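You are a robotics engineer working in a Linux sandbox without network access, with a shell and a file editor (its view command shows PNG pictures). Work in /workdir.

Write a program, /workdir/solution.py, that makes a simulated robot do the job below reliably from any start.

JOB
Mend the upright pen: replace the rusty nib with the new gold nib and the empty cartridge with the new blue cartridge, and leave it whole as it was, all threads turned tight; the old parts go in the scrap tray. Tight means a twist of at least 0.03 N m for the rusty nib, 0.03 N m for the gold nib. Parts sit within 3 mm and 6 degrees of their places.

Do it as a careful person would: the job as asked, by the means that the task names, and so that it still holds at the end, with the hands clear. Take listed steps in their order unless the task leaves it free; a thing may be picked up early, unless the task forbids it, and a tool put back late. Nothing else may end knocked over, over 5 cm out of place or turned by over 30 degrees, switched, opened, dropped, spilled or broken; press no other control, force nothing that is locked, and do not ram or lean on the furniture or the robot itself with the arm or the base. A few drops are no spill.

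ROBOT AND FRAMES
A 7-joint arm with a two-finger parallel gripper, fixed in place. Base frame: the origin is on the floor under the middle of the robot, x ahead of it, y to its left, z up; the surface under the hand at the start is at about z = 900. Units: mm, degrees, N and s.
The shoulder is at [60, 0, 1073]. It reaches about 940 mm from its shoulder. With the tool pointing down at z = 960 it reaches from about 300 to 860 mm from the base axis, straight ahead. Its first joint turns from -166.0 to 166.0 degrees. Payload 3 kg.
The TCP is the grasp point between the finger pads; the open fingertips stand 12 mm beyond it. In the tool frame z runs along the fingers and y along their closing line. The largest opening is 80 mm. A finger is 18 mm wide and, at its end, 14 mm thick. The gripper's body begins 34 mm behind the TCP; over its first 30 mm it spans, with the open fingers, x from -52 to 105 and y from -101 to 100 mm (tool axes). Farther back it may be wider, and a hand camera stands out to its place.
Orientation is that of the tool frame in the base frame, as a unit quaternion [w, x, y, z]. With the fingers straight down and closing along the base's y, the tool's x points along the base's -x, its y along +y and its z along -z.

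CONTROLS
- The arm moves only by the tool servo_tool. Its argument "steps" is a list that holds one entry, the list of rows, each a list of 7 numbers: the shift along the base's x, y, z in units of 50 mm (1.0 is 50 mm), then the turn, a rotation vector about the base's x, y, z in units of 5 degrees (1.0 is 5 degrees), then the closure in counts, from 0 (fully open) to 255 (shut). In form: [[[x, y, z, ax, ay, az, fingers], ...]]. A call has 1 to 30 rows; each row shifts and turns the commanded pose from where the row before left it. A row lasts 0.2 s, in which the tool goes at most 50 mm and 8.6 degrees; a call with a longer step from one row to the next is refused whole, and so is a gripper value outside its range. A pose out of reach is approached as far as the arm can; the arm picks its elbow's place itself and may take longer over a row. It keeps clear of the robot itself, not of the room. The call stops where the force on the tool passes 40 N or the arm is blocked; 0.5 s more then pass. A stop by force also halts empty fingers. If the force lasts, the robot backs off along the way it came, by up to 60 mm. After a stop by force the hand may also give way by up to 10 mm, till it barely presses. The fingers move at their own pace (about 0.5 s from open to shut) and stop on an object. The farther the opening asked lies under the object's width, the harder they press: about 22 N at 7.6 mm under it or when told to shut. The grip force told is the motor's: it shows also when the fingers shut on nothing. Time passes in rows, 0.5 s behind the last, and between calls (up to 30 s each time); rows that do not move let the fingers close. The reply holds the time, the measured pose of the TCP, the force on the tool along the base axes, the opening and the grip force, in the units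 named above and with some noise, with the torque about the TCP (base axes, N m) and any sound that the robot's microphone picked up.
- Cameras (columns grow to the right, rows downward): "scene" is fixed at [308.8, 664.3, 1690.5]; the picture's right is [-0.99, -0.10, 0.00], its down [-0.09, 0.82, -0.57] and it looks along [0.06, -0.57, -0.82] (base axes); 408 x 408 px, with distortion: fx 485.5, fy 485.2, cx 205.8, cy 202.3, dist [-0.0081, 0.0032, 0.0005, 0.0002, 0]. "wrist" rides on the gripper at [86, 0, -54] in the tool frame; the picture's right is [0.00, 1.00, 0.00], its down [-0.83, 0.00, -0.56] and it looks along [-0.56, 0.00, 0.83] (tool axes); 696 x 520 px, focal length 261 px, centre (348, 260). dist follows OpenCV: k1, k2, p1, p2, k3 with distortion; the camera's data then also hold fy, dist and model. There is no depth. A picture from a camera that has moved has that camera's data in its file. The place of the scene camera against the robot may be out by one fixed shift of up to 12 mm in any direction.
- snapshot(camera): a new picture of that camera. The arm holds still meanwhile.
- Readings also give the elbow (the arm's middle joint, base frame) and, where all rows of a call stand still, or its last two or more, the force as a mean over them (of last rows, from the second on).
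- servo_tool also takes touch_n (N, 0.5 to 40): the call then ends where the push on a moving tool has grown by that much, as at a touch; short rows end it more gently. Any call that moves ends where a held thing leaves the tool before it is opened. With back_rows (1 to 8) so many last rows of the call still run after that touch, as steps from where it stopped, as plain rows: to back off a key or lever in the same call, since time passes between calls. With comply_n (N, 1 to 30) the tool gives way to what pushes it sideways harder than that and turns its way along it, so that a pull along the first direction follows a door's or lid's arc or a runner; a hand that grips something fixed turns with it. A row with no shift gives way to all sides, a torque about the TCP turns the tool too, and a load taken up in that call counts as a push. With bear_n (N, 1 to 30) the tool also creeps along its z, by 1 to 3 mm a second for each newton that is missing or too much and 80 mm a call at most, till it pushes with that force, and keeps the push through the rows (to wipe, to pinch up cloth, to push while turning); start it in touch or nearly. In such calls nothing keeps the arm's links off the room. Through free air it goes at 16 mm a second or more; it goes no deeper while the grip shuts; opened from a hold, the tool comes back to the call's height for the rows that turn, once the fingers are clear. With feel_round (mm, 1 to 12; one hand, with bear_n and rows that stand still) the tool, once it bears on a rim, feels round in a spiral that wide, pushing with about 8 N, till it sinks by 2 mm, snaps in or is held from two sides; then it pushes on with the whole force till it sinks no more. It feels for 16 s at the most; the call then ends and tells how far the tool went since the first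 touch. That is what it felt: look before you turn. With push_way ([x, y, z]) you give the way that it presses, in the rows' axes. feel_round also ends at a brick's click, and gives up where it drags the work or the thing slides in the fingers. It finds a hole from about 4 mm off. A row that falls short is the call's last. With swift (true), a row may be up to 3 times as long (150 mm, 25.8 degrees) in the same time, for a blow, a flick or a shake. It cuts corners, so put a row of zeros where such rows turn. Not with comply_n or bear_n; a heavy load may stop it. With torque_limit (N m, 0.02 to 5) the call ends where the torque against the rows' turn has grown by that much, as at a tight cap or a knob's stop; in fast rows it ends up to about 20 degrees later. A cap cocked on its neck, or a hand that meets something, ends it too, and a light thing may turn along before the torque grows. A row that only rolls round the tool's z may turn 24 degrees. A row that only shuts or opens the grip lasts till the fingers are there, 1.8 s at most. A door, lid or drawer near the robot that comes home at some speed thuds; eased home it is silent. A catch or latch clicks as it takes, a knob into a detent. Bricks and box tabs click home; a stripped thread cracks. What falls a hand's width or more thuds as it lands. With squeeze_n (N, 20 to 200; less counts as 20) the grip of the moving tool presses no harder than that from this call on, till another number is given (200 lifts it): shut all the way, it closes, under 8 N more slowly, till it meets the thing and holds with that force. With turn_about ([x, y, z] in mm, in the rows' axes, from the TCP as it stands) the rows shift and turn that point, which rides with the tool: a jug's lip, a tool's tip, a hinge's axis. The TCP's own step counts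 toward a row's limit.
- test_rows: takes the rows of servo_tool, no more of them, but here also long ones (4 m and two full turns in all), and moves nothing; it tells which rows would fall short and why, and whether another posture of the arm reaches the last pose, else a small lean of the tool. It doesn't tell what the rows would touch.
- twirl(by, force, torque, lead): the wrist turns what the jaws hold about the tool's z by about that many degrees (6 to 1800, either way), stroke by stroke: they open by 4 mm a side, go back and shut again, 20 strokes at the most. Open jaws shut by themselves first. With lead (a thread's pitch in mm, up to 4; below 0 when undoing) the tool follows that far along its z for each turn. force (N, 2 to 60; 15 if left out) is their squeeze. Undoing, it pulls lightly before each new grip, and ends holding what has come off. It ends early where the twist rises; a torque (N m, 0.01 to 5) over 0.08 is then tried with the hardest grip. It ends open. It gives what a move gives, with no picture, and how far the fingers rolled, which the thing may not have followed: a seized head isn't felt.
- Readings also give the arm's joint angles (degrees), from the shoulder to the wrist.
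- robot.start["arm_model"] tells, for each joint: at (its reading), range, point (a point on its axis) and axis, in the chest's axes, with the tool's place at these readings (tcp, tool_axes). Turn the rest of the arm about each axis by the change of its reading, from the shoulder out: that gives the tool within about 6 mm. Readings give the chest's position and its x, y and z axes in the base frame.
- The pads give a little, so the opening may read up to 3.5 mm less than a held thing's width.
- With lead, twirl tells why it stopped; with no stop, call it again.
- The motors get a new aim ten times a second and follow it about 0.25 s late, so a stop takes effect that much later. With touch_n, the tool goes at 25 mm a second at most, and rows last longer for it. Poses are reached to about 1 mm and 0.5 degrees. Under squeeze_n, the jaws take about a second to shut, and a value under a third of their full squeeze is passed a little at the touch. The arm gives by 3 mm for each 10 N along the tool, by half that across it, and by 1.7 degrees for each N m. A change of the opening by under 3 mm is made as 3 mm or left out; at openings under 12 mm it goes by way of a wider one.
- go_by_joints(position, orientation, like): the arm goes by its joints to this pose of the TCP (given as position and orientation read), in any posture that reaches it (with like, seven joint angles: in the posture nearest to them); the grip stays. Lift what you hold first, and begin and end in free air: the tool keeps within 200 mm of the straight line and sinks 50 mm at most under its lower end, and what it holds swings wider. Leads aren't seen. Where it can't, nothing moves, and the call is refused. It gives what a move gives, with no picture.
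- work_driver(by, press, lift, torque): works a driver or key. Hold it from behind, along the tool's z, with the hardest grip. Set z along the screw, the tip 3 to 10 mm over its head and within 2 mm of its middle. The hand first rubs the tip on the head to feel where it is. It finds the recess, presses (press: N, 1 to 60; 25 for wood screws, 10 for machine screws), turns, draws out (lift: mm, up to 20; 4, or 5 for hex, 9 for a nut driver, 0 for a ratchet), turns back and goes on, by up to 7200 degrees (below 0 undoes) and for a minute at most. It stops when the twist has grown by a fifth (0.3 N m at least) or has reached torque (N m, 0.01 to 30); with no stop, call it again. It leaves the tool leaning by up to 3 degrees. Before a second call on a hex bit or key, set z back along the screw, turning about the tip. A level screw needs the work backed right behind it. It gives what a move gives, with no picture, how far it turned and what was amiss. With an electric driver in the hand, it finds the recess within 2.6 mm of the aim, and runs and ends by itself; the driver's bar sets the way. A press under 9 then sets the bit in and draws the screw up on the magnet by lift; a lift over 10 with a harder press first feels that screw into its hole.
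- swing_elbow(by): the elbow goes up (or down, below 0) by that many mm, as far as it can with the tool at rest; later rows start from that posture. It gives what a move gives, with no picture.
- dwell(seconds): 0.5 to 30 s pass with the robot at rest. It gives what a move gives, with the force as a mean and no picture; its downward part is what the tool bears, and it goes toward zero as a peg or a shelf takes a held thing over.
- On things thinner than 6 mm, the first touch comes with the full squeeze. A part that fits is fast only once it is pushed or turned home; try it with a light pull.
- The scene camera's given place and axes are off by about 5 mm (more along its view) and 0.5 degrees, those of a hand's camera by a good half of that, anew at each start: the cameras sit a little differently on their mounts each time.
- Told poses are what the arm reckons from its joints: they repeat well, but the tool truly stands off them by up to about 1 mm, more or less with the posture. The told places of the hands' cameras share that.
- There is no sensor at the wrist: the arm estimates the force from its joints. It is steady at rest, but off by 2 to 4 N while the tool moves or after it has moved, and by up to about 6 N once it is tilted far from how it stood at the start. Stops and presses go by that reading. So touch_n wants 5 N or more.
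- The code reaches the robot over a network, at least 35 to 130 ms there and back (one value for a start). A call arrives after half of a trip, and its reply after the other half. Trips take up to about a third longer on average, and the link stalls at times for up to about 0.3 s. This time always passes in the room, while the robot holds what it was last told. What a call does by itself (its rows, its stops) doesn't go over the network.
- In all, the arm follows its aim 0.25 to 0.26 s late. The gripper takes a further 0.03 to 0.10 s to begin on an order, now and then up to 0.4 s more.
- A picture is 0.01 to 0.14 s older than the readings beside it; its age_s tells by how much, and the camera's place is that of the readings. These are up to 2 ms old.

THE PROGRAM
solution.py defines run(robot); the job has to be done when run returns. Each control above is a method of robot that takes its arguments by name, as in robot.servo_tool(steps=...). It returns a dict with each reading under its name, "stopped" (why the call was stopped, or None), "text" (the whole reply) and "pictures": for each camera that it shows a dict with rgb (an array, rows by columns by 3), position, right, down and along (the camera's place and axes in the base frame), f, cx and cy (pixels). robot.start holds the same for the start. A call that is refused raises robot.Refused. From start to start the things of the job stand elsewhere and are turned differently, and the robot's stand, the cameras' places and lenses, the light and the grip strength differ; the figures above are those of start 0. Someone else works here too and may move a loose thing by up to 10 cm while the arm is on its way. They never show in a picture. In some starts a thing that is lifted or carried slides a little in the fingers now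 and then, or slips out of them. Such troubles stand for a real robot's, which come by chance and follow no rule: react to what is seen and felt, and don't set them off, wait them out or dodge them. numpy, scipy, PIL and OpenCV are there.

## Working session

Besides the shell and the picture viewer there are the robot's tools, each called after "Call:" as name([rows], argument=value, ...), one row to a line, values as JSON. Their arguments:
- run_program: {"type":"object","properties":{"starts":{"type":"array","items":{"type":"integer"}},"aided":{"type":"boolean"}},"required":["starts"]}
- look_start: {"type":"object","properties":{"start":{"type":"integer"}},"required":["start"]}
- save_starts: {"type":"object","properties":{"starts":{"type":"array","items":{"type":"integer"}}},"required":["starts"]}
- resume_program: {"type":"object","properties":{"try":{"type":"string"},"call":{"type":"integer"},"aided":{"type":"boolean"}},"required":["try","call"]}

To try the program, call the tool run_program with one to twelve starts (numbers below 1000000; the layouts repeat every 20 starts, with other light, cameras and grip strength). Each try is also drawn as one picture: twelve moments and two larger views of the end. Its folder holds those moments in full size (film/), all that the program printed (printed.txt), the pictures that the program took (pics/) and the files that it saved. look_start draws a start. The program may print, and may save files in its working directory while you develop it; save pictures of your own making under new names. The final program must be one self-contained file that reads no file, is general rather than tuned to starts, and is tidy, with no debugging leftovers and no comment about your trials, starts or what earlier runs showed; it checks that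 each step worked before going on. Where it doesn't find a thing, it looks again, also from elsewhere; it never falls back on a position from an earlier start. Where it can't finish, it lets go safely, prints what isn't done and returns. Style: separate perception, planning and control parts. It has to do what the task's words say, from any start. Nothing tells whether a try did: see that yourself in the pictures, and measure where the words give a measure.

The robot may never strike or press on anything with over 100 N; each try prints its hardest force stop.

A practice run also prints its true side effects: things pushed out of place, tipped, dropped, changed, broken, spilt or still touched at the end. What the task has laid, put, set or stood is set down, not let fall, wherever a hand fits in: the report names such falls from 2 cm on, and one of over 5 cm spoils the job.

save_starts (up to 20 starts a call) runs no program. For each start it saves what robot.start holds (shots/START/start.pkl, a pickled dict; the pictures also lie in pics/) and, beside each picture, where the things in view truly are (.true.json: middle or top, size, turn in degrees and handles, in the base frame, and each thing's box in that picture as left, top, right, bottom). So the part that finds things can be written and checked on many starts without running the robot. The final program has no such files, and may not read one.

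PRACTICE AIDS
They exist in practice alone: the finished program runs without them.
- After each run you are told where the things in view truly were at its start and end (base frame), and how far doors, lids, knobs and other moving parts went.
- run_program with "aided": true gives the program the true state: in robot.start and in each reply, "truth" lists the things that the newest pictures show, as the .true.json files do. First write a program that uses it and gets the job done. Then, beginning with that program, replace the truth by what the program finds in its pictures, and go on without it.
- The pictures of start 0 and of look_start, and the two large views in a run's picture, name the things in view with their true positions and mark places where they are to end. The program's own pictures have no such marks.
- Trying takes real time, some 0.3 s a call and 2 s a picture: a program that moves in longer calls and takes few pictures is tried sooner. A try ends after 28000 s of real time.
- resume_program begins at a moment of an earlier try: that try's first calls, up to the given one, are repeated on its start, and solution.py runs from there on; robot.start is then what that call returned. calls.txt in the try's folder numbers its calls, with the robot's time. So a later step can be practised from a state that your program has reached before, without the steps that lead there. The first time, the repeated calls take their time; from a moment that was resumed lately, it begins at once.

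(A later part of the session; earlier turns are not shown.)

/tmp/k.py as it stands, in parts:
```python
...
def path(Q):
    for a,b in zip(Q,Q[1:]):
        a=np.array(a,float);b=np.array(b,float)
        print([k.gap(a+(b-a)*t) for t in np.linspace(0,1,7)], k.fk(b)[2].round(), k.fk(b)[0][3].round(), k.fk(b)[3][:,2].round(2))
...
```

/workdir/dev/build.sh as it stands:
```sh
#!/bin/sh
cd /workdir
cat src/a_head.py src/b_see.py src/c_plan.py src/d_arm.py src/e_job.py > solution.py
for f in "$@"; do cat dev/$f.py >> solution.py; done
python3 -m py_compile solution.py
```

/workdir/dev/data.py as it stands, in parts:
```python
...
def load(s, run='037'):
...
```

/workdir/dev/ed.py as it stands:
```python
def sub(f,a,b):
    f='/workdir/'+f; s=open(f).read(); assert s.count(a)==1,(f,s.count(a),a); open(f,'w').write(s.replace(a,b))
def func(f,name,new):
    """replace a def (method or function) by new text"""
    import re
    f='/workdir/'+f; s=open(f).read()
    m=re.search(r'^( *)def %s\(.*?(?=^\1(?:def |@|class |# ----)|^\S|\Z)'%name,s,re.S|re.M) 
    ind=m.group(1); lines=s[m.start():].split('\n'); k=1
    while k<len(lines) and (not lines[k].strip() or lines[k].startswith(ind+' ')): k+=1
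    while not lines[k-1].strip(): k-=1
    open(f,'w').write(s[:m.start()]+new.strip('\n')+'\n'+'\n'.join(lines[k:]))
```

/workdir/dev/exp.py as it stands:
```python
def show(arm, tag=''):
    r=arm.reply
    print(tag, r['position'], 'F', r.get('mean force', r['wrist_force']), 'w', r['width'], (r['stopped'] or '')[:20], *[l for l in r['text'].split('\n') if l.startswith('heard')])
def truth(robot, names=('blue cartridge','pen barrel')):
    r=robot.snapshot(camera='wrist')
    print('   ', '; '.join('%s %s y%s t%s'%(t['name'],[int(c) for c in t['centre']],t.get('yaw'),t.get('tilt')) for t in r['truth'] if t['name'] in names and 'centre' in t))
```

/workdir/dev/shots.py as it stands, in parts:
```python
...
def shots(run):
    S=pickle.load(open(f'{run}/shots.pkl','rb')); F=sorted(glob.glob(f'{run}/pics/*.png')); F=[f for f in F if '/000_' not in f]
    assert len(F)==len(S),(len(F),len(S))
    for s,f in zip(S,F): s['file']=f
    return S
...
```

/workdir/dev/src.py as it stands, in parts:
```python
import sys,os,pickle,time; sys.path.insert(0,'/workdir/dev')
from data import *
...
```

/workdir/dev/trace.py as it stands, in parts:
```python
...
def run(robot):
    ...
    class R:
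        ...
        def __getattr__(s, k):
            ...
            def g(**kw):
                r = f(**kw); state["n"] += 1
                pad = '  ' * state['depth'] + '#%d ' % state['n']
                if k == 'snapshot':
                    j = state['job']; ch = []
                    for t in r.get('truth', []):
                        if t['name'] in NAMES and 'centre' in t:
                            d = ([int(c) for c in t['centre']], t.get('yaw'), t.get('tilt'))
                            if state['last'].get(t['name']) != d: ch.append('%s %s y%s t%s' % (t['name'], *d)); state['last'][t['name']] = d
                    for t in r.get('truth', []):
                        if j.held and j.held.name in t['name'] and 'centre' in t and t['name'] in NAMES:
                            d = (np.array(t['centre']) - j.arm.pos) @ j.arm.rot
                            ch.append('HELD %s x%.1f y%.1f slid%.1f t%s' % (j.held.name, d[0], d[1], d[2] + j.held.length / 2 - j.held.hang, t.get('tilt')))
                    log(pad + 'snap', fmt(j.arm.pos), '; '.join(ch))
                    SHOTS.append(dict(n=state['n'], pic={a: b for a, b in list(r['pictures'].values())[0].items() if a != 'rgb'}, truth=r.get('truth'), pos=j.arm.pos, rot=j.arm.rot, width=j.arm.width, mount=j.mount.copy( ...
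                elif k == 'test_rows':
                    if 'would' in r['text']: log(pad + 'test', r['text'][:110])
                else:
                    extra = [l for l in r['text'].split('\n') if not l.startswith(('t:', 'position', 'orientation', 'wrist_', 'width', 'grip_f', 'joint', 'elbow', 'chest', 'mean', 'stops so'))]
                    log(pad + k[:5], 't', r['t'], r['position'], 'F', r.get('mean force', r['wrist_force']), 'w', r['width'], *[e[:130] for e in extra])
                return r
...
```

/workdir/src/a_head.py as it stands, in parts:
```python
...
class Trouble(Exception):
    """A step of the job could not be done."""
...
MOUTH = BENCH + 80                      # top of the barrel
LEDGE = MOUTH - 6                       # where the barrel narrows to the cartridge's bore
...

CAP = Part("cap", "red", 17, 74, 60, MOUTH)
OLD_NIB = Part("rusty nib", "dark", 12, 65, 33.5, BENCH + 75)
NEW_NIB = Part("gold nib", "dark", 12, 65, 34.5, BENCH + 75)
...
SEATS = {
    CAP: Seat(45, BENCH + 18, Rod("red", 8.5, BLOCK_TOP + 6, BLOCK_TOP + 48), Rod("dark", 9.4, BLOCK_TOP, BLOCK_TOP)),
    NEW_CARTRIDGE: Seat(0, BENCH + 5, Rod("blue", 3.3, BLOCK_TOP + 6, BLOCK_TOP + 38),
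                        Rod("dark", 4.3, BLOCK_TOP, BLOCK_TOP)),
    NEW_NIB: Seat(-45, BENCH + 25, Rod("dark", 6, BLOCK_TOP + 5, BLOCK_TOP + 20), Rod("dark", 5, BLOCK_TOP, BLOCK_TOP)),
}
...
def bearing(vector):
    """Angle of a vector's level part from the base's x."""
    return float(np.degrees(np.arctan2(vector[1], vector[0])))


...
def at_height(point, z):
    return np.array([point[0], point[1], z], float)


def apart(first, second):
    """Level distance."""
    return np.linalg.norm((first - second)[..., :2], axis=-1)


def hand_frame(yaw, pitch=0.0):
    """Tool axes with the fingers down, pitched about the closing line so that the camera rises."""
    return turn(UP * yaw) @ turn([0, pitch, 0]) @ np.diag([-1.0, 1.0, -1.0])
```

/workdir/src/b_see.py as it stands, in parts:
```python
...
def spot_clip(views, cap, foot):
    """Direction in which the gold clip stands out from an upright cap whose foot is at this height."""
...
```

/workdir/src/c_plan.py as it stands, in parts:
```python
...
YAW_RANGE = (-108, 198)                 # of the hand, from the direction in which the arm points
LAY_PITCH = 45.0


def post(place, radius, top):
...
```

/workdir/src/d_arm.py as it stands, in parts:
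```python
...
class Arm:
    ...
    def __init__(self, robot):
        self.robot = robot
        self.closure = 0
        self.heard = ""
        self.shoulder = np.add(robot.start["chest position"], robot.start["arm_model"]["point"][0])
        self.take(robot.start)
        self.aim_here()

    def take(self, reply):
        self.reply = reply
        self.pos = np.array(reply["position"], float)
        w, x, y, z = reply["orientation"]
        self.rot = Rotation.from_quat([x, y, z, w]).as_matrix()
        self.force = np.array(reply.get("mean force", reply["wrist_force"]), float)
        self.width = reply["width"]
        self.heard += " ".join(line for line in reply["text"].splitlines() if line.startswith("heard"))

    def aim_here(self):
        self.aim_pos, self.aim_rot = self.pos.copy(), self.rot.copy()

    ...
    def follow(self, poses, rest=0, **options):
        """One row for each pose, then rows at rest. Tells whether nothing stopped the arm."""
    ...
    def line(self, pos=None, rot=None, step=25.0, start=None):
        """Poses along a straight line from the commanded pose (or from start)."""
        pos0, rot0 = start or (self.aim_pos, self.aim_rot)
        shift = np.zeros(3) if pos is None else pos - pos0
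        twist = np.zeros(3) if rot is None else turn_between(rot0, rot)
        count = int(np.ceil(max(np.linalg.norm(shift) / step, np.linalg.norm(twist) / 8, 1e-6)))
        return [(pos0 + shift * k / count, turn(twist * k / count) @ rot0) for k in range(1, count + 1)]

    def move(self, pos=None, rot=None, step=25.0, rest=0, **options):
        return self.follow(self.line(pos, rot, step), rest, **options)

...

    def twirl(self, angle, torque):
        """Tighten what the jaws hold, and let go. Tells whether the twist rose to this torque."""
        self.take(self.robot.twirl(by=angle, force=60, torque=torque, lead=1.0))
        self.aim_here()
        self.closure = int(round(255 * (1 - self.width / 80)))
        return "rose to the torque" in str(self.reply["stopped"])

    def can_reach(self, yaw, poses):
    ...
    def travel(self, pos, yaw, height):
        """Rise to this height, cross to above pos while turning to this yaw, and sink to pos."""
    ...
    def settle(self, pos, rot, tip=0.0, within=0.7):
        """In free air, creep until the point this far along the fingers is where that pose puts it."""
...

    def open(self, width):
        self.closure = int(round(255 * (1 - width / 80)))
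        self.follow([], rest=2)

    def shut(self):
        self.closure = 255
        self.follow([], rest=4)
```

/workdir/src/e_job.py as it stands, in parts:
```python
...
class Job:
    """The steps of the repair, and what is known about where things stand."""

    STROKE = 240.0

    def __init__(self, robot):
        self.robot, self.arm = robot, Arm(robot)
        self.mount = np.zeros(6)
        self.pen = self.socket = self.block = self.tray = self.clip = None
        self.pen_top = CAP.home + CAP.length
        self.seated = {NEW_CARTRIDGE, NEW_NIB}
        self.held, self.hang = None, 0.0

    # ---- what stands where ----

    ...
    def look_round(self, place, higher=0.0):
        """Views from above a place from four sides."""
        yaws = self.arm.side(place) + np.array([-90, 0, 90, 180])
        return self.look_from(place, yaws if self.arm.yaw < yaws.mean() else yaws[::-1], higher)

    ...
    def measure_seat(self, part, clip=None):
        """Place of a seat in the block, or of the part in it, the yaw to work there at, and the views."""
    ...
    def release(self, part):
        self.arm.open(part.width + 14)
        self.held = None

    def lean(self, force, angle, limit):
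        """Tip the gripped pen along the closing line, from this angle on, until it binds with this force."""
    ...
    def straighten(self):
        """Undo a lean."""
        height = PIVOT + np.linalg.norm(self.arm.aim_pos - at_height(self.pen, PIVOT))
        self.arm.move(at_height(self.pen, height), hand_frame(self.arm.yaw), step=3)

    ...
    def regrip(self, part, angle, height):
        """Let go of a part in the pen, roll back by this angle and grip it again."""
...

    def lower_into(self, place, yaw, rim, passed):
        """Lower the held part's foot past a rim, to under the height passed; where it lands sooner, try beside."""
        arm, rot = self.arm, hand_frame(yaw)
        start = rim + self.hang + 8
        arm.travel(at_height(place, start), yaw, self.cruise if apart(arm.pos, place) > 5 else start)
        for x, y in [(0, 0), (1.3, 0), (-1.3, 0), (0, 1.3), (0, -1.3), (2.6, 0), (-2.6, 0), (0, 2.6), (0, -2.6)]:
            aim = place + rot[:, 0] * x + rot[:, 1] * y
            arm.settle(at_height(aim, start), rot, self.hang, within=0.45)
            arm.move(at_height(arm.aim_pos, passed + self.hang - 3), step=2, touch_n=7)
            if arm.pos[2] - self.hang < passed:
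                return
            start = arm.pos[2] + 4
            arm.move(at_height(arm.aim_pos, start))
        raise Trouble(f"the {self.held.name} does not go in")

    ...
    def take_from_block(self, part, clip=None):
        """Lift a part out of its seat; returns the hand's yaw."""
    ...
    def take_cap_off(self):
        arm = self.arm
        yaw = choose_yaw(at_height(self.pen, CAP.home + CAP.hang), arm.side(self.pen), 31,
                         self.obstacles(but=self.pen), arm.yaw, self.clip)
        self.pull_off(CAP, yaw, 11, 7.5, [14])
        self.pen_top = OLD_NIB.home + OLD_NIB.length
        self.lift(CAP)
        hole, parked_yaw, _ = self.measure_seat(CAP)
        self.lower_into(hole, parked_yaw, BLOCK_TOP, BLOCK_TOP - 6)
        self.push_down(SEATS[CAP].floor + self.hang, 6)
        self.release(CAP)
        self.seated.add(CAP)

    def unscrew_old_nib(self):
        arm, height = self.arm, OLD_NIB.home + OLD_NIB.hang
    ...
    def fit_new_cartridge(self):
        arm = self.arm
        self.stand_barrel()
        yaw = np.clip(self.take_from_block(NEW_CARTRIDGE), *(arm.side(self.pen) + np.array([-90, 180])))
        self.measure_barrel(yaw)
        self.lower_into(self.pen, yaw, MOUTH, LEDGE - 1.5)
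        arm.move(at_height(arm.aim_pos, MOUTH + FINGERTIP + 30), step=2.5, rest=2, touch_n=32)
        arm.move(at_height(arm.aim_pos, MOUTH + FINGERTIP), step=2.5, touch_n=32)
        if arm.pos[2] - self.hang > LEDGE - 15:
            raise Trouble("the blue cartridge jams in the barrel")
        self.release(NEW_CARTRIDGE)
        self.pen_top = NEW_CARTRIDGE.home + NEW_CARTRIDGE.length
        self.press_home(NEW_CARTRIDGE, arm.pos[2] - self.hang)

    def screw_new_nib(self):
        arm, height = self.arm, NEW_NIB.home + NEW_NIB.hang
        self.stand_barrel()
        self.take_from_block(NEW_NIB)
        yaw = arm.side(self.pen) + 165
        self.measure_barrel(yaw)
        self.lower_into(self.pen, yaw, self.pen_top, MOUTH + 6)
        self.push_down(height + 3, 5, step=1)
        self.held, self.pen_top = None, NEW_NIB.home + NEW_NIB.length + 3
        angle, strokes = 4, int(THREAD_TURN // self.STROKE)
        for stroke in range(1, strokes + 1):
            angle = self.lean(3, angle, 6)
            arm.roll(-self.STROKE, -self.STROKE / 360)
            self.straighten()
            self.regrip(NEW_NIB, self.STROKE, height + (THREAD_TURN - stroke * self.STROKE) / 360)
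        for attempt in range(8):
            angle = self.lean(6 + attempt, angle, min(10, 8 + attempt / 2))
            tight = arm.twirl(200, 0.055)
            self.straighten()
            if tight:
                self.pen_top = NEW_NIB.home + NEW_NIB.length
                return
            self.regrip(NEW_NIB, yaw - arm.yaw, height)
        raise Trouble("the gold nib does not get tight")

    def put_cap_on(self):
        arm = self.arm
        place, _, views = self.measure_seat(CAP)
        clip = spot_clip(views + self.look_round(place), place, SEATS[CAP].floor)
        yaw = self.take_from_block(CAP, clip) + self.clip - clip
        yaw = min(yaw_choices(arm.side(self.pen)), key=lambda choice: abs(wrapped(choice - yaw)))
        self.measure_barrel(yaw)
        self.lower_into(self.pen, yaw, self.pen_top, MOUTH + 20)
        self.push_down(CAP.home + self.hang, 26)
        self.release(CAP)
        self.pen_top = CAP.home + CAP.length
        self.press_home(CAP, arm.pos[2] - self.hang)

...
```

Call:
resume_program(try="runs/044_start3", call=23, aided=true)

```text
start 3: the program ran to its end; ended at 1001 s after 867 calls; force stops 0; side effects: none; picture: runs/049_start3/film.png
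truly, at the start (base frame, mm): blue cartridge middle [387.0, 383.0, 941.0], turned -74.0 degrees; gold nib middle [375.0, 426.0, 957.0], turned -74.0 degrees; pen cap middle [369.0, 260.0, 1017.0], turned -90.0 degrees; scrap tray top [392.0, 163.0, 904.0], turned -175.0 degrees; pen barrel middle [370.0, 260.0, 943.0], turned -90.0 degrees; scrap tray middle [392.0, 163.0, 909.0], turned -175.0 degrees; hot foil press lever middle [743.0, 23.0, 1222.0], turned to -0.0 degrees (shut 0.0, open 65.0); hot foil press ram middle [755.0, 130.0, 1086.0], slid to -0.0 (shut 0.0, open 36.0); spares block middle [387.0, 383.0, 915.0], turned -74.0 degrees; blank jotter middle [550.0, 345.0, 903.0], turned -94.0 degrees; hot foil press die middle [755.0, 130.0, 969.0], slid to -0.0 (shut 0.0, open 18.0); blank jotter middle [550.0, -35.0, 903.0], turned -91.0 degrees; hot foil press power switch middle [770.0, 320.0, 986.0], turned to -45.0 degrees (shut -45.0, open 45.0); blank jotter middle [550.0, 450.0, 903.0], turned -87.0 degrees; hot foil press table middle [748.0, 130.0, 921.0], slid to 0.0 (shut 0.0, open 130.0)
truly, at the end (base frame, mm): blue cartridge middle [387.0, 383.0, 941.0], turned -74.0 degrees; gold nib middle [375.0, 426.0, 957.0], turned -74.0 degrees; pen cap middle [369.0, 261.0, 1017.0], turned -114.0 degrees; scrap tray top [392.0, 163.0, 904.0], turned -175.0 degrees; pen barrel middle [370.0, 260.0, 943.0], turned -114.0 degrees; scrap tray middle [392.0, 163.0, 909.0], turned -175.0 degrees; spares block middle [387.0, 383.0, 915.0], turned -74.0 degrees; blank jotter middle [550.0, 345.0, 903.0], turned -94.0 degrees; blank jotter middle [550.0, 450.0, 903.0], turned -87.0 degrees; maker bench drawer one middle [397.0, 235.0, 750.0], slid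 to 0.0 (shut 0.0, open 331.0); blank jotter middle [550.0, -35.0, 903.0], turned -91.0 degrees; hot foil press die middle [755.0, 130.0, 969.0], slid to -0.0 (shut 0.0, open 18.0); hot foil press table middle [748.0, 130.0, 921.0], slid to 0.0 (shut 0.0, open 130.0); maker bench drawer two middle [397.0, 235.0, 604.0], slid to 0.0 (shut 0.0, open 331.0)
truly, parts that move: hot foil press lever turns from 0 (shut) to 65 (open) degrees: -0 at the start, -0 to -0 on the way, -0 at the end; hot foil press ram slides from 0 (shut) to 36 (open) mm: -0 at the start, -0 to -0 on the way, -0 at the end; hot foil press die slides from 0 (shut) to 18 (open) mm: -0 at the start, -0 to -0 on the way, -0 at the end; hot foil press power switch turns from -45 (shut) to 45 (open) degrees: -45 at the start, -45 to -45 on the way, -45 at the end; hot foil press table slides from 0 (shut) to 130 (open) mm: 0 at the start, 0 to 0 on the way, 0 at the end; maker bench drawer one slides from 0 (shut) to 331 (open) mm: 0 at the start, 0 to 0 on the way, 0 at the end; maker bench drawer two slides from 0 (shut) to 331 (open) mm: 0 at the start, 0 to 0 on the way, 0 at the end
A (6, -28, 15.8, 25.1, [368.0, 259.0], 0) (9, -25, 16.5, 25.4, [371.0, 262.0], 2) (10, -19, 16.8, 24.8, [368.0, 256.0], 2) (15, -30, 16.8, 24.8, [369.0, 260.0], 0) (16, -20, 17.2, 25.1, [369.0, 260.0], 0) (21, -28, 16.5, 25.4, [369.0, 260.0], 0) (22, -17, 16.8, 24.8, [369.0, 261.0], 0) (23, -27, 16.5, 25.4, [369.0, 260.0], 0) (24, -31, 16.2, 25.4, [369.0, 260.0], 0) (25, -23, 16.8, 24.8, [369.0, 261.0], 0) (27, -32, 16.2, 25.4, [369.0, 261.0], 0) (28, -19, 16.8, 24.8, [369.0, 260.0], 0)
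C (9, -25, 16.5, 25.7, [367.0, 256.0], 2) (10, -19, 17.2, 25.1, [368.0, 256.0], 2) (13, -19, 17.2, 25.1, [369.0, 260.0], 0) (15, -30, 16.8, 24.8, [369.0, 260.0], 0) (16, -20, 17.2, 25.1, [369.0, 260.0], 0) (21, -28, 16.5, 25.4, [369.0, 260.0], 0) (22, -17, 16.8, 24.8, [369.0, 260.0], 0) (23, -27, 16.5, 25.4, [369.0, 260.0], 0) (24, -31, 16.2, 25.4, [369.0, 260.0], 0) (25, -23, 16.8, 24.8, [369.0, 261.0], 0) (27, -32, 16.5, 25.4, [369.0, 261.0], 0) (28, -19, 16.8, 24.8, [369.0, 260.0], 0)
L (9, -25, 16.8, 24.8, [367.0, 256.0], 3) (10, -19, 17.2, 24.8, [368.0, 256.0], 2) (11, -22, 17.2, 25.1, [367.0, 257.0], 2) (14, -24, 17.2, 25.1, [369.0, 260.0], 0) (15, -30, 16.8, 24.8, [369.0, 260.0], 0) (16, -20, 17.2, 25.1, [369.0, 260.0], 0) (20, -28, 16.8, 24.8, [369.0, 260.0], 0) (21, -28, 16.5, 25.4, [369.0, 260.0], 0) (22, -17, 16.8, 24.8, [369.0, 261.0], 0) (23, -27, 16.5, 25.4, [369.0, 260.0], 0) (24, -31, 16.2, 25.4, [369.0, 260.0], 0) (25, -23, 16.8, 24.8, [369.0, 260.0], 0) (26, -32, 15.8, 25.1, [367.0, 257.0], 2) (27, -32, 16.5, 25.7, [369.0, 260.0], 0) (28, -19, 16.8, 24.8, [369.0, 261.0], 0)
M (8, -22, 16.5, 25.4, [368.0, 256.0], 2) (9, -25, 16.8, 24.8, [367.0, 256.0], 3) (10, -19, 17.2, 25.1, [367.0, 256.0], 2) (11, -22, 16.8, 24.8, [367.0, 257.0], 2) (14, -24, 17.2, 25.1, [369.0, 260.0], 0) (15, -30, 16.8, 24.8, [369.0, 260.0], 0) (16, -20, 17.2, 25.1, [369.0, 260.0], 0) (20, -28, 16.8, 24.8, [369.0, 260.0], 0) (21, -28, 16.2, 25.4, [369.0, 261.0], 0) (22, -17, 16.8, 24.8, [369.0, 260.0], 0) (23, -27, 16.5, 25.4, [369.0, 260.0], 0) (24, -31, 16.2, 25.1, [369.0, 261.0], 0) (25, -23, 16.8, 24.8, [368.0, 260.0], 0) (26, -32, 16.2, 25.1, [367.0, 257.0], 2) (27, -32, 16.5, 25.7, [369.0, 260.0], 0) (28, -19, 16.8, 24.8, [369.0, 261.0], 0)
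```

```bash
cd /workdir && cat > dev/e3.py <<'E'
def run(robot):
    job=Job(robot); arm=job.arm; arm.closure=156
    pen=job.pen=np.array([369.3,260.1,0]); rng=np.random.default_rng(3)
    def cap():
        r=robot.snapshot(camera='wrist'); t=[t for t in r['truth'] if t['name']=='pen cap'][0]; return np.array(t['centre'][:2]),t['tilt'],t['yaw']
    out=[]; c0,t,cy=cap()
    for k in range(130):
        rel=rng.uniform(-30,30); yaw=cy+90+rel
        if not -60<yaw<120: break
        pos=at_height(pen+hand_frame(yaw)[:,0]*rng.uniform(-1.5,1.5),[1040,1045,1032][k%3])
        arm.move(pos,hand_frame(yaw)); arm.settle(pos,hand_frame(yaw),within=1.0)
        off=(arm.pos-at_height(pen,0))@arm.rot
        arm.shut(); w=arm.width
        a=job.lean(11,5.5,7.5); f=np.linalg.norm(arm.force[:2]); arm.move(pos,hand_frame(yaw),step=3)
        arm.open(26)
        c,t,cy=cap(); hook=arm.width<23 or (t>=2 and np.linalg.norm(c-c0)>2.4)
        out.append((rel,off[0],arm.pos[2],w,f,hook,arm.width,t,(c-c0)@arm.rot[:2,1]))
        if hook: arm.open(55)
        arm.open(31)
    np.save('hooks.npy',np.array(out,float))
E
dev/build.sh exp e3
```

```text
(no output)
```

Call:
resume_program(try="runs/044_start3", call=23, aided=true)

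```text
start 3: the program ran to its end; ended at 1276 s after 1033 calls; force stops 4, the hardest at 46 N; side effects: pen cap is still touched; picture: runs/050_start3/film.png
truly, at the start (base frame, mm): blue cartridge middle [387.0, 383.0, 941.0], turned -74.0 degrees; gold nib middle [375.0, 426.0, 957.0], turned -74.0 degrees; pen cap middle [369.0, 260.0, 1017.0], turned -90.0 degrees; scrap tray top [392.0, 163.0, 904.0], turned -175.0 degrees; pen barrel middle [370.0, 260.0, 943.0], turned -90.0 degrees; scrap tray middle [392.0, 163.0, 909.0], turned -175.0 degrees; hot foil press lever middle [743.0, 23.0, 1222.0], turned to -0.0 degrees (shut 0.0, open 65.0); hot foil press ram middle [755.0, 130.0, 1086.0], slid to -0.0 (shut 0.0, open 36.0); spares block middle [387.0, 383.0, 915.0], turned -74.0 degrees; blank jotter middle [550.0, 345.0, 903.0], turned -94.0 degrees; hot foil press die middle [755.0, 130.0, 969.0], slid to -0.0 (shut 0.0, open 18.0); blank jotter middle [550.0, -35.0, 903.0], turned -91.0 degrees; hot foil press power switch middle [770.0, 320.0, 986.0], turned to -45.0 degrees (shut -45.0, open 45.0); blank jotter middle [550.0, 450.0, 903.0], turned -87.0 degrees; hot foil press table middle [748.0, 130.0, 921.0], slid to 0.0 (shut 0.0, open 130.0)
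truly, at the end (base frame, mm): blue cartridge middle [387.0, 383.0, 941.0], turned -74.0 degrees; pen cap middle [377.0, 262.0, 1017.0], turned 54.0 degrees; scrap tray top [392.0, 163.0, 904.0], turned -175.0 degrees; pen barrel middle [371.0, 261.0, 943.0], turned 54.0 degrees; scrap tray middle [392.0, 163.0, 909.0], turned -175.0 degrees; spares block middle [387.0, 383.0, 915.0], turned -74.0 degrees; blank jotter middle [550.0, 345.0, 903.0], turned -94.0 degrees; maker bench drawer one middle [397.0, 235.0, 750.0], slid to 0.0 (shut 0.0, open 331.0); blank jotter middle [550.0, 450.0, 903.0], turned -87.0 degrees; blank jotter middle [550.0, -35.0, 903.0], turned -91.0 degrees; maker bench drawer two middle [397.0, 235.0, 604.0], slid to 0.0 (shut 0.0, open 331.0)
truly, parts that move: hot foil press lever turns from 0 (shut) to 65 (open) degrees: -0 at the start, -0 to -0 on the way, -0 at the end; hot foil press ram slides from 0 (shut) to 36 (open) mm: -0 at the start, -0 to -0 on the way, -0 at the end; hot foil press die slides from 0 (shut) to 18 (open) mm: -0 at the start, -0 to -0 on the way, -0 at the end; hot foil press power switch turns from -45 (shut) to 45 (open) degrees: -45 at the start, -45 to -45 on the way, -45 at the end; hot foil press table slides from 0 (shut) to 130 (open) mm: 0 at the start, 0 to 0 on the way, 0 at the end; maker bench drawer one slides from 0 (shut) to 331 (open) mm: 0 at the start, 0 to 0 on the way, 0 at the end; maker bench drawer two slides from 0 (shut) to 331 (open) mm: 0 at the start, 0 to 0 on the way, 0 at the end
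```

```bash
cd /workdir && python3 - <<'E'
import numpy as np,glob
a=np.load(sorted(glob.glob('runs/*/hooks.npy'))[-1]); np.set_printoptions(suppress=True,precision=1,linewidth=150)
print(len(a)); print(a[a[:,5]>0])
for lo,hi in ((1028,1036),(1036,1043),(1043,1050)):
    m=(a[:,2]>lo)&(a[:,2]<=hi); print(lo,m.sum(),a[m,5].sum())
for lo in range(-30,30,5):
    m=(a[:,0]>lo)&(a[:,0]<=lo+5); print(lo,m.sum(),a[m,5].sum(),a[m,3].mean().round(2),a[m,4].mean().round(1))
E
```

```text
96
[[  -4.2   -3.2 1041.1   16.8   11.2    1.    25.7    2.    -4.4]
 [  14.3    7.8 1044.9   16.8    5.     1.    25.7    2.    -3.9]
 [  11.     0.9 1040.6   16.8    3.9    1.    25.7    2.    -2.9]
 [ -17.2   -3.4 1040.3   16.2    3.3    1.    26.1    2.     4.4]
 [ -22.4    3.4 1045.1   16.2    1.8    1.    26.1    2.    -3.1]
 [  10.8   -4.3 1040.4   16.5    3.4    1.    26.7    2.    -3.2]
 [   5.4    3.7 1045.5   16.5    3.9    1.    26.7    3.     4.7]
 [  -1.2    1.2 1040.7   16.8    3.6    1.    25.7    2.     3.1]
 [   4.9    2.8 1040.3   16.8    5.5    1.    25.7    3.     4.4]
 [ -19.9   -0.1 1040.5   16.2    3.9    1.    26.1    2.     3.9]
 [  -5.7    1.2 1045.7   16.2    1.7    1.    26.1    2.     4. ]
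 [ -10.    -9.6 1040.2   16.2    0.8    1.    26.1    3.     4.7]
 [  25.9   -1.2 1040.6   15.8    2.8    1.    25.7    3.     2.8]
 [  -5.1    1.8 1040.9   16.8    3.7    1.    25.7    2.    -4.9]
 [ -15.8    1.1 1045.7   16.8    1.4    1.    25.7    2.     2.8]
 [  12.2    1.  1040.2   16.5    7.2    1.    26.4    2.    -3.5]
 [ -29.9   -8.1 1040.4   16.5    3.7    1.    26.4    3.     3.6]
 [  16.1   -1.1 1045.9   16.2    5.1    1.    26.4    2.    -5.2]
 [   3.7   -3.1 1040.1   16.5    2.9    1.    26.4    3.    -6.3]]
1028 30 0.0
1036 34 13.0
1043 32 6.0
-30 7 1.0 16.36 3.9
-25 6 1.0 16.23 5.8
-20 8 3.0 16.35 3.8
-15 6 1.0 16.72 4.5
-10 9 2.0 16.97 4.5
-5 13 2.0 16.9 6.0
0 10 2.0 16.97 4.5
5 4 1.0 16.85 4.5
10 13 4.0 16.69 5.4
15 7 1.0 16.29 6.1
20 6 0.0 16.03 4.5
25 7 1.0 16.21 3.9
```

```bash
cd /workdir && sed -n '/> screw_new_nib/,/> put_cap_on/p' runs/044_start4/trace.txt | grep -A9 "> lean 6" | cut -c1-110; cat > dev/e3.py <<'E'
def run(robot):
    job=Job(robot); arm=job.arm; arm.closure=255
    job.pen=np.array([519.8,260.0,0]); N=('gold nib','pen barrel'); yaw=arm.yaw
    def tw(by,tq):
        arm.take(robot.twirl(by=by,force=60,torque=tq,lead=1.0)); arm.aim_here(); arm.closure=int(round(255*(1-arm.width/80)))
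        print('twirl',by,tq,arm.reply['fingers rolled'],arm.reply['strokes'],arm.reply['stopped'],arm.width, 'yaw %.0f'%arm.yaw); truth(robot,N)
        arm.open(26); job.straighten(); job.regrip(NEW_NIB,yaw-arm.yaw,1009.5)
    truth(robot,N)
    for by,tq in ((45,.055),(45,.055),(45,.055),(45,.055),(45,.075),(-30,.03),(-30,.04),(-30,.05),(-30,.07)):
        a=job.lean(4,5.5,7); show(arm,a); tw(by,tq)
E
dev/build.sh exp e3
```

```text
  > lean 6 6.25 8.00
    #234 servo t 395.0 [521.6, 250.8, 1010.2] F [0.68, 0.19, 2.81] w 11.8
    #235 servo t 396.2 [521.5, 250.0, 1010.1] F [1.07, 0.8, 2.96] w 11.8
    #236 servo t 397.4 [522.1, 249.3, 1010.0] F [-0.27, 2.06, 3.55] w 11.8
    #237 servo t 398.5 [522.3, 248.1, 1009.9] F [0.05, 2.84, 3.18] w 11.8
  < lean 8.50
  #238 twirl t 416.0 [523.0, 249.1, 1007.4] F [0.37, -0.04, 0.64] w 0.0 fingers rolled: 86.0 strokes: 2 stoppe
  > straighten
    #239 servo t 417.4 [521.3, 257.8, 1008.8] F [5.6, -5.7, 0.6] w 0.0
  > regrip gold nib 44.54 1009.50
```

Call:
resume_program(try="runs/044_start4", call=233, aided=true)

```text
start 4: the program ran to its end; ended at 598 s after 97 calls; force stops 0; side effects: pen nib is still touched; picture: runs/051_start4/film.png
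truly, at the start (base frame, mm): blue cartridge middle [477.0, 454.0, 941.0], turned -65.0 degrees; gold nib middle [458.0, 495.0, 957.0], turned -65.0 degrees; pen cap middle [519.0, 260.0, 1017.0], turned -90.0 degrees; scrap tray top [520.0, 110.0, 904.0], turned -90.0 degrees; pen barrel middle [520.0, 260.0, 943.0], turned -90.0 degrees; scrap tray middle [520.0, 110.0, 909.0], turned -90.0 degrees; spares block middle [477.0, 454.0, 915.0], turned -65.0 degrees; blank jotter middle [700.0, 345.0, 903.0], turned -94.0 degrees
truly, at the end (base frame, mm): gold nib middle [520.0, 260.0, 1008.0], turned -157.0 degrees; pen cap middle [495.0, 413.0, 955.0], turned -95.0 degrees; rusty nib middle [507.0, 132.0, 910.0], turned -129.0 degrees; empty cartridge middle [524.0, 85.0, 908.0], turned -140.0 degrees; scrap tray top [520.0, 110.0, 904.0], turned -90.0 degrees; pen barrel middle [520.0, 260.0, 943.0], turned -44.0 degrees; scrap tray middle [520.0, 110.0, 909.0], turned -90.0 degrees; spares block middle [476.0, 454.0, 915.0], turned -65.0 degrees; blank jotter middle [700.0, 345.0, 903.0], turned -94.0 degrees; blank jotter middle [700.0, 450.0, 903.0], turned -87.0 degrees; blank jotter middle [700.0, -35.0, 903.0], turned -91.0 degrees
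truly, parts that move: maker bench drawer one slides from 0 (shut) to 331 (open) mm: 0 at the start, 0 to 0 on the way, 0 at the end; hot foil press ram slides from 0 (shut) to 36 (open) mm: -0 at the start, -0 to -0 on the way, -0 at the end; hot foil press power switch turns from -45 (shut) to 45 (open) degrees: -45 at the start, -45 to -45 on the way, -45 at the end; hot foil press die slides from 0 (shut) to 18 (open) mm: -0 at the start, -0 to -0 on the way, -0 at the end; hot foil press table slides from 0 (shut) to 130 (open) mm: 0 at the start, 0 to 0 on the way, 0 at the end; maker bench drawer two slides from 0 (shut) to 331 (open) mm: 0 at the start, 0 to 0 on the way, 0 at the end; hot foil press lever turns from 0 (shut) to 65 (open) degrees: -0 at the start, -0 to -0 on the way, -0 at the end
    gold nib [520, 259, 1008] y-65.0 t1; pen barrel [520, 260, 943] y-69.0 t1
7.0 [521.8, 249.9, 1010.1] F [-0.27, 1.84, 3.73] w 11.8 
twirl 45 0.055 45.0 1 None 19.6 yaw 150
    gold nib [519, 256, 1008] y-109.0 t3; pen barrel [520, 259, 943] y-68.0 t3
7.0 [522.5, 249.3, 1010.3] F [-0.2, 0.87, 0.3] w 11.5 
twirl 45 0.055 45.0 1 None 19.6 yaw 149
    gold nib [518, 257, 1008] y-152.0 t2; pen barrel [519, 259, 943] y-67.0 t2
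7.0 [522.0, 249.9, 1009.5] F [0.29, 1.24, 0.96] w 11.5 
twirl 45 0.055 25.0 2 the twist at the wrist rose to the torque asked for 19.2 yaw 163
    gold nib [520, 254, 1008] y-180.0 t4; pen barrel [520, 258, 943] y-71.0 t4
7.0 [522.4, 250.3, 1009.7] F [1.47, 1.81, 2.41] w 11.5 
twirl 45 0.055 45.0 1 None 19.6 yaw 149
    gold nib [519, 256, 1008] y134.0 t2; pen barrel [520, 259, 943] y-113.0 t2
7.0 [522.7, 249.7, 1009.8] F [0.01, 0.73, 0.3] w 11.5 
twirl 45 0.075 45.0 2 None 19.6 yaw 148
    gold nib [519, 258, 1008] y89.0 t1; pen barrel [520, 260, 943] y-158.0 t1
7.0 [523.0, 250.1, 1009.5] F [-1.2, 1.19, 0.08] w 11.5 
twirl -30 0.03 -8.0 2 the twist at the wrist rose to the torque asked for 20.0 yaw 158
    gold nib [518, 256, 1008] y108.0 t3; pen barrel [520, 259, 943] y-139.0 t3
7.0 [521.9, 250.6, 1010.5] F [0.02, 3.03, 0.99] w 11.8 
twirl -30 0.04 -30.0 1 None 20.4 yaw 169
    gold nib [519, 256, 1008] y139.0 t3; pen barrel [520, 259, 943] y-108.0 t3
7.0 [521.8, 250.3, 1010.2] F [0.54, 1.03, 0.67] w 11.8 
twirl -30 0.05 -30.0 2 None 20.0 yaw 168
    gold nib [518, 255, 1008] y170.0 t4; pen barrel [519, 259, 943] y-77.0 t4
7.0 [522.8, 249.8, 1010.0] F [-2.05, 1.04, 3.53] w 11.5 
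twirl -30 0.07 -30.0 1 None 19.6 yaw 170
    gold nib [520, 255, 1008] y-156.0 t3; pen barrel [520, 259, 943] y-44.0 t3
```

```bash
cd /workdir && python3 - <<'E'
import sys; sys.path.insert(0,'/workdir/dev')
from ed import *
sub('src/a_head.py','"red", 17, 74, 60, MOUTH)','"red", 17, 74, 50, MOUTH)')
A='src/d_arm.py'; J='src/e_job.py'
sub(A,'''        self.heard = ""
''','')
sub(A,'''        self.heard += " ".join(line for line in reply["text"].splitlines() if line.startswith("heard"))
''','')
func(A,'twirl','''
    def twirl(self, angle, torque):
        """Tighten what the jaws hold, and let go. Tells whether it took this torque and hardly turned."""
        self.take(self.robot.twirl(by=angle, force=60, torque=torque, lead=1.0))
        self.aim_here()
        return "rose to the torque" in str(self.reply["stopped"]) and abs(self.reply["fingers rolled"]) < 15
''')
func(A,'open','''
    def open(self, width):
        """Set the opening; fingers that cling to what they held are asked for more."""
        for asked in range(int(width), 81, 8):
            self.closure = int(round(255 * (1 - asked / 80)))
            self.follow([], rest=2)
            if self.width > width - 3:
                return
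        raise Trouble("the fingers do not open")
''')
func(J,'lower_into','''
    def lower_into(self, place, yaw, rim, passed, force=7):
        """Lower the held part's foot past a rim, to under the height passed; where it lands sooner, try beside."""
        arm, rot = self.arm, hand_frame(yaw)
        start = rim + self.hang + 8
        arm.travel(at_height(place, start), yaw, self.cruise if apart(arm.pos, place) > 5 else start)
        for k, (x, y) in enumerate(SEARCH):
            aim = place + rot[:, 0] * x + rot[:, 1] * y
            arm.settle(at_height(aim, start), rot, self.hang, within=0.45)
            arm.move(at_height(arm.aim_pos, passed + self.hang - 2 - 0.3 * force), step=2, touch_n=force * (1 + k / 25))
            if arm.pos[2] - self.hang < passed:
                return
            start = arm.pos[2] + 4
            arm.move(at_height(arm.aim_pos, start))
        raise Trouble(f"the {self.held.name} does not go in")
''')
sub('src/c_plan.py','LAY_PITCH = 45.0\n','''LAY_PITCH = 45.0
SEARCH = [(0, 0), (1.3, 0), (-1.3, 0), (0, 1.3), (0, -1.3), (0, 0), (2.6, 0), (-2.6, 0), (0, 2.6), (0, -2.6), (0, 0)]
''')
sub(J,'''        self.lower_into(self.pen, yaw, MOUTH, LEDGE - 1.5)
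''','''        self.lower_into(self.pen, yaw, MOUTH, LEDGE - 8, force=24)
''')
sub(J,'''        self.release(CAP)
        self.seated.add(CAP)
''','''        self.release(CAP)
        self.seated.add(CAP)
        self.cap_turn = parked_yaw - yaw - bearing(self.block[1])
''')
sub(J,'''        self.held, self.hang = None, 0.0
''','''        self.held, self.hang = None, 0.0
        self.cap_turn = 0.0
''')
sub(J,'''        place, _, views = self.measure_seat(CAP)
        clip = spot_clip(views + self.look_round(place), place, SEATS[CAP].floor)
        yaw = self.take_from_block(CAP, clip) + self.clip - clip
''','''        self.measure_seat(CAP)
        turned = self.cap_turn + bearing(self.block[1])
        yaw = self.take_from_block(CAP, self.clip + turned) - turned
''')
sub(J,'''        for attempt in range(8):
            angle = self.lean(6 + attempt, angle, min(10, 8 + attempt / 2))
            tight = arm.twirl(200, 0.055)
            self.straighten()
''','''        for attempt in range(12):
            angle = self.lean(min(4 + attempt, 9), angle - 0.75, min(7.5 + attempt / 2, 10))
            tight = arm.twirl(45, 0.055)
            arm.open(NEW_NIB.width + 14)
            self.straighten()
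''')
sub(J,'    STROKE = 240.0','    STROKE = 250.0')
sub('dev/trace.py',"e[:130] for e in extra","e[:60] for e in extra")
E
cat > dev/sumry.py <<'E'
import sys,re,glob,pickle,numpy as np
for d in sorted(sum([glob.glob(f'/workdir/runs/{a}_start*') for a in sys.argv[1:]],[])):
    T=open(d+'/trace.txt').read(); P=open(d+'/printed.txt').read().strip().split('\n')[-1][:70]
    def sec(a,b):
        m=re.search(r'^> %s.*?(?=^> %s|\Z)'%(a,b),T,re.S|re.M); return m.group(0) if m else ''
    held=[(n,float(x),float(s),int(t)) for n,x,s,t in re.findall(r'HELD (.*?) x(\S+) y\S+ slid(\S+) t(\d+)',T)]
    odd=[h for h in held if abs(h[1])>2.6 or abs(h[2])>2.4 or h[3]>3]
    hops=[len(re.findall('stopped in',m)) for m in re.findall(r'> lower_into.*?\n(.*?)(?=^  [>#<]|^>)',T,re.S|re.M)]
    tw=' '.join('%d%s'%(float(a),'!' if 'twist' in b else '?' if 'stopped' in b else '') for a,b in re.findall(r'fingers rolled: (\S+)(.*)',T))
    c=re.search(r'> lower_into[^\n]*966.*?\n  #\d+ servo[^\n]*F \[[^\]]*, (\S+)\]',T,re.S)
    rel=''
    try:
        S=pickle.load(open(d+'/shots.pkl','rb')); R=[]
        for s in S:
            t={x['name']:x for x in s['truth'] or [] if 'centre' in x}
            if 'gold nib' in t and 'pen barrel' in t and (s['held']=='gold nib' or abs(t['gold nib']['centre'][2]-1008)<3): R.append((s['held'],t['gold nib']['yaw']-t['pen barrel']['yaw']))
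        a=[r for h,r in R if h=='gold nib'][-1]; b=[r for h,r in R if h!='gold nib'][0]; rel='%d'%(1080-((b-a+180)%360-180))
    except Exception as e: pass
    print(d.split('_')[-1],'|',P,'| strokes',sec('unscrew_old_nib','pull_old').count('> lean'),'pulls',sec('take_cap_off','unscrew').count('> lean'),sec('pull_old','fit_new').count('> lean'),'hops',hops,'cartF',c and c.group(1),'tw',tw,'turn',rel,'odd',odd,'refind',T.count('> find_block')-1,'trays',T.count('> find_tray')-3,re.findall(r'heard: (\w+)',T))
E
python3 dev/sumry.py 044; dev/build.sh trace
```

```text
start10 | Stopped: the blue cartridge does not go in. Not done: fitting the blue | strokes 5 pulls 1 1 hops [0, 9] cartF None tw  turn  odd [] refind 0 trays 0 ['pop']
start12 | TypeError: unsupported operand type(s) for -: 'float' and 'NoneType' | strokes 5 pulls 1 1 hops [2, 0, 0] cartF None tw 155! turn 1071 odd [] refind 0 trays 0 ['pop']
start16 | The pen is mended. | strokes 5 pulls 1 1 hops [0, 0, 0, 0] cartF None tw 86? 2! turn 1082 odd [] refind 0 trays 0 ['pop', 'snap']
start2 | The pen is mended. | strokes 5 pulls 1 1 hops [0, 0, 1, 1] cartF None tw 86! turn 1080 odd [] refind 0 trays 0 ['pop', 'snap']
start3 | Stopped: the spares block was not found. Not done: putting the cap on. | strokes 5 pulls 1 1 hops [1, 0, 1] cartF None tw 165! turn 1072 odd [] refind 1 trays 0 ['pop']
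start4 | The pen is mended. | strokes 5 pulls 1 1 hops [0, 1, 0, 0] cartF None tw 86? 2! turn 1078 odd [] refind 0 trays 0 ['pop', 'snap']
start5 | The pen is mended. | strokes 5 pulls 1 1 hops [1, 0, 1, 0] cartF None tw 123? 2! turn 1073 odd [] refind 0 trays 0 ['pop', 'snap']
start7 | The pen is mended. | strokes 5 pulls 1 1 hops [0, 0, 0, 1] cartF None tw 87! turn 1077 odd [] refind 0 trays 0 ['pop', 'snap']
```

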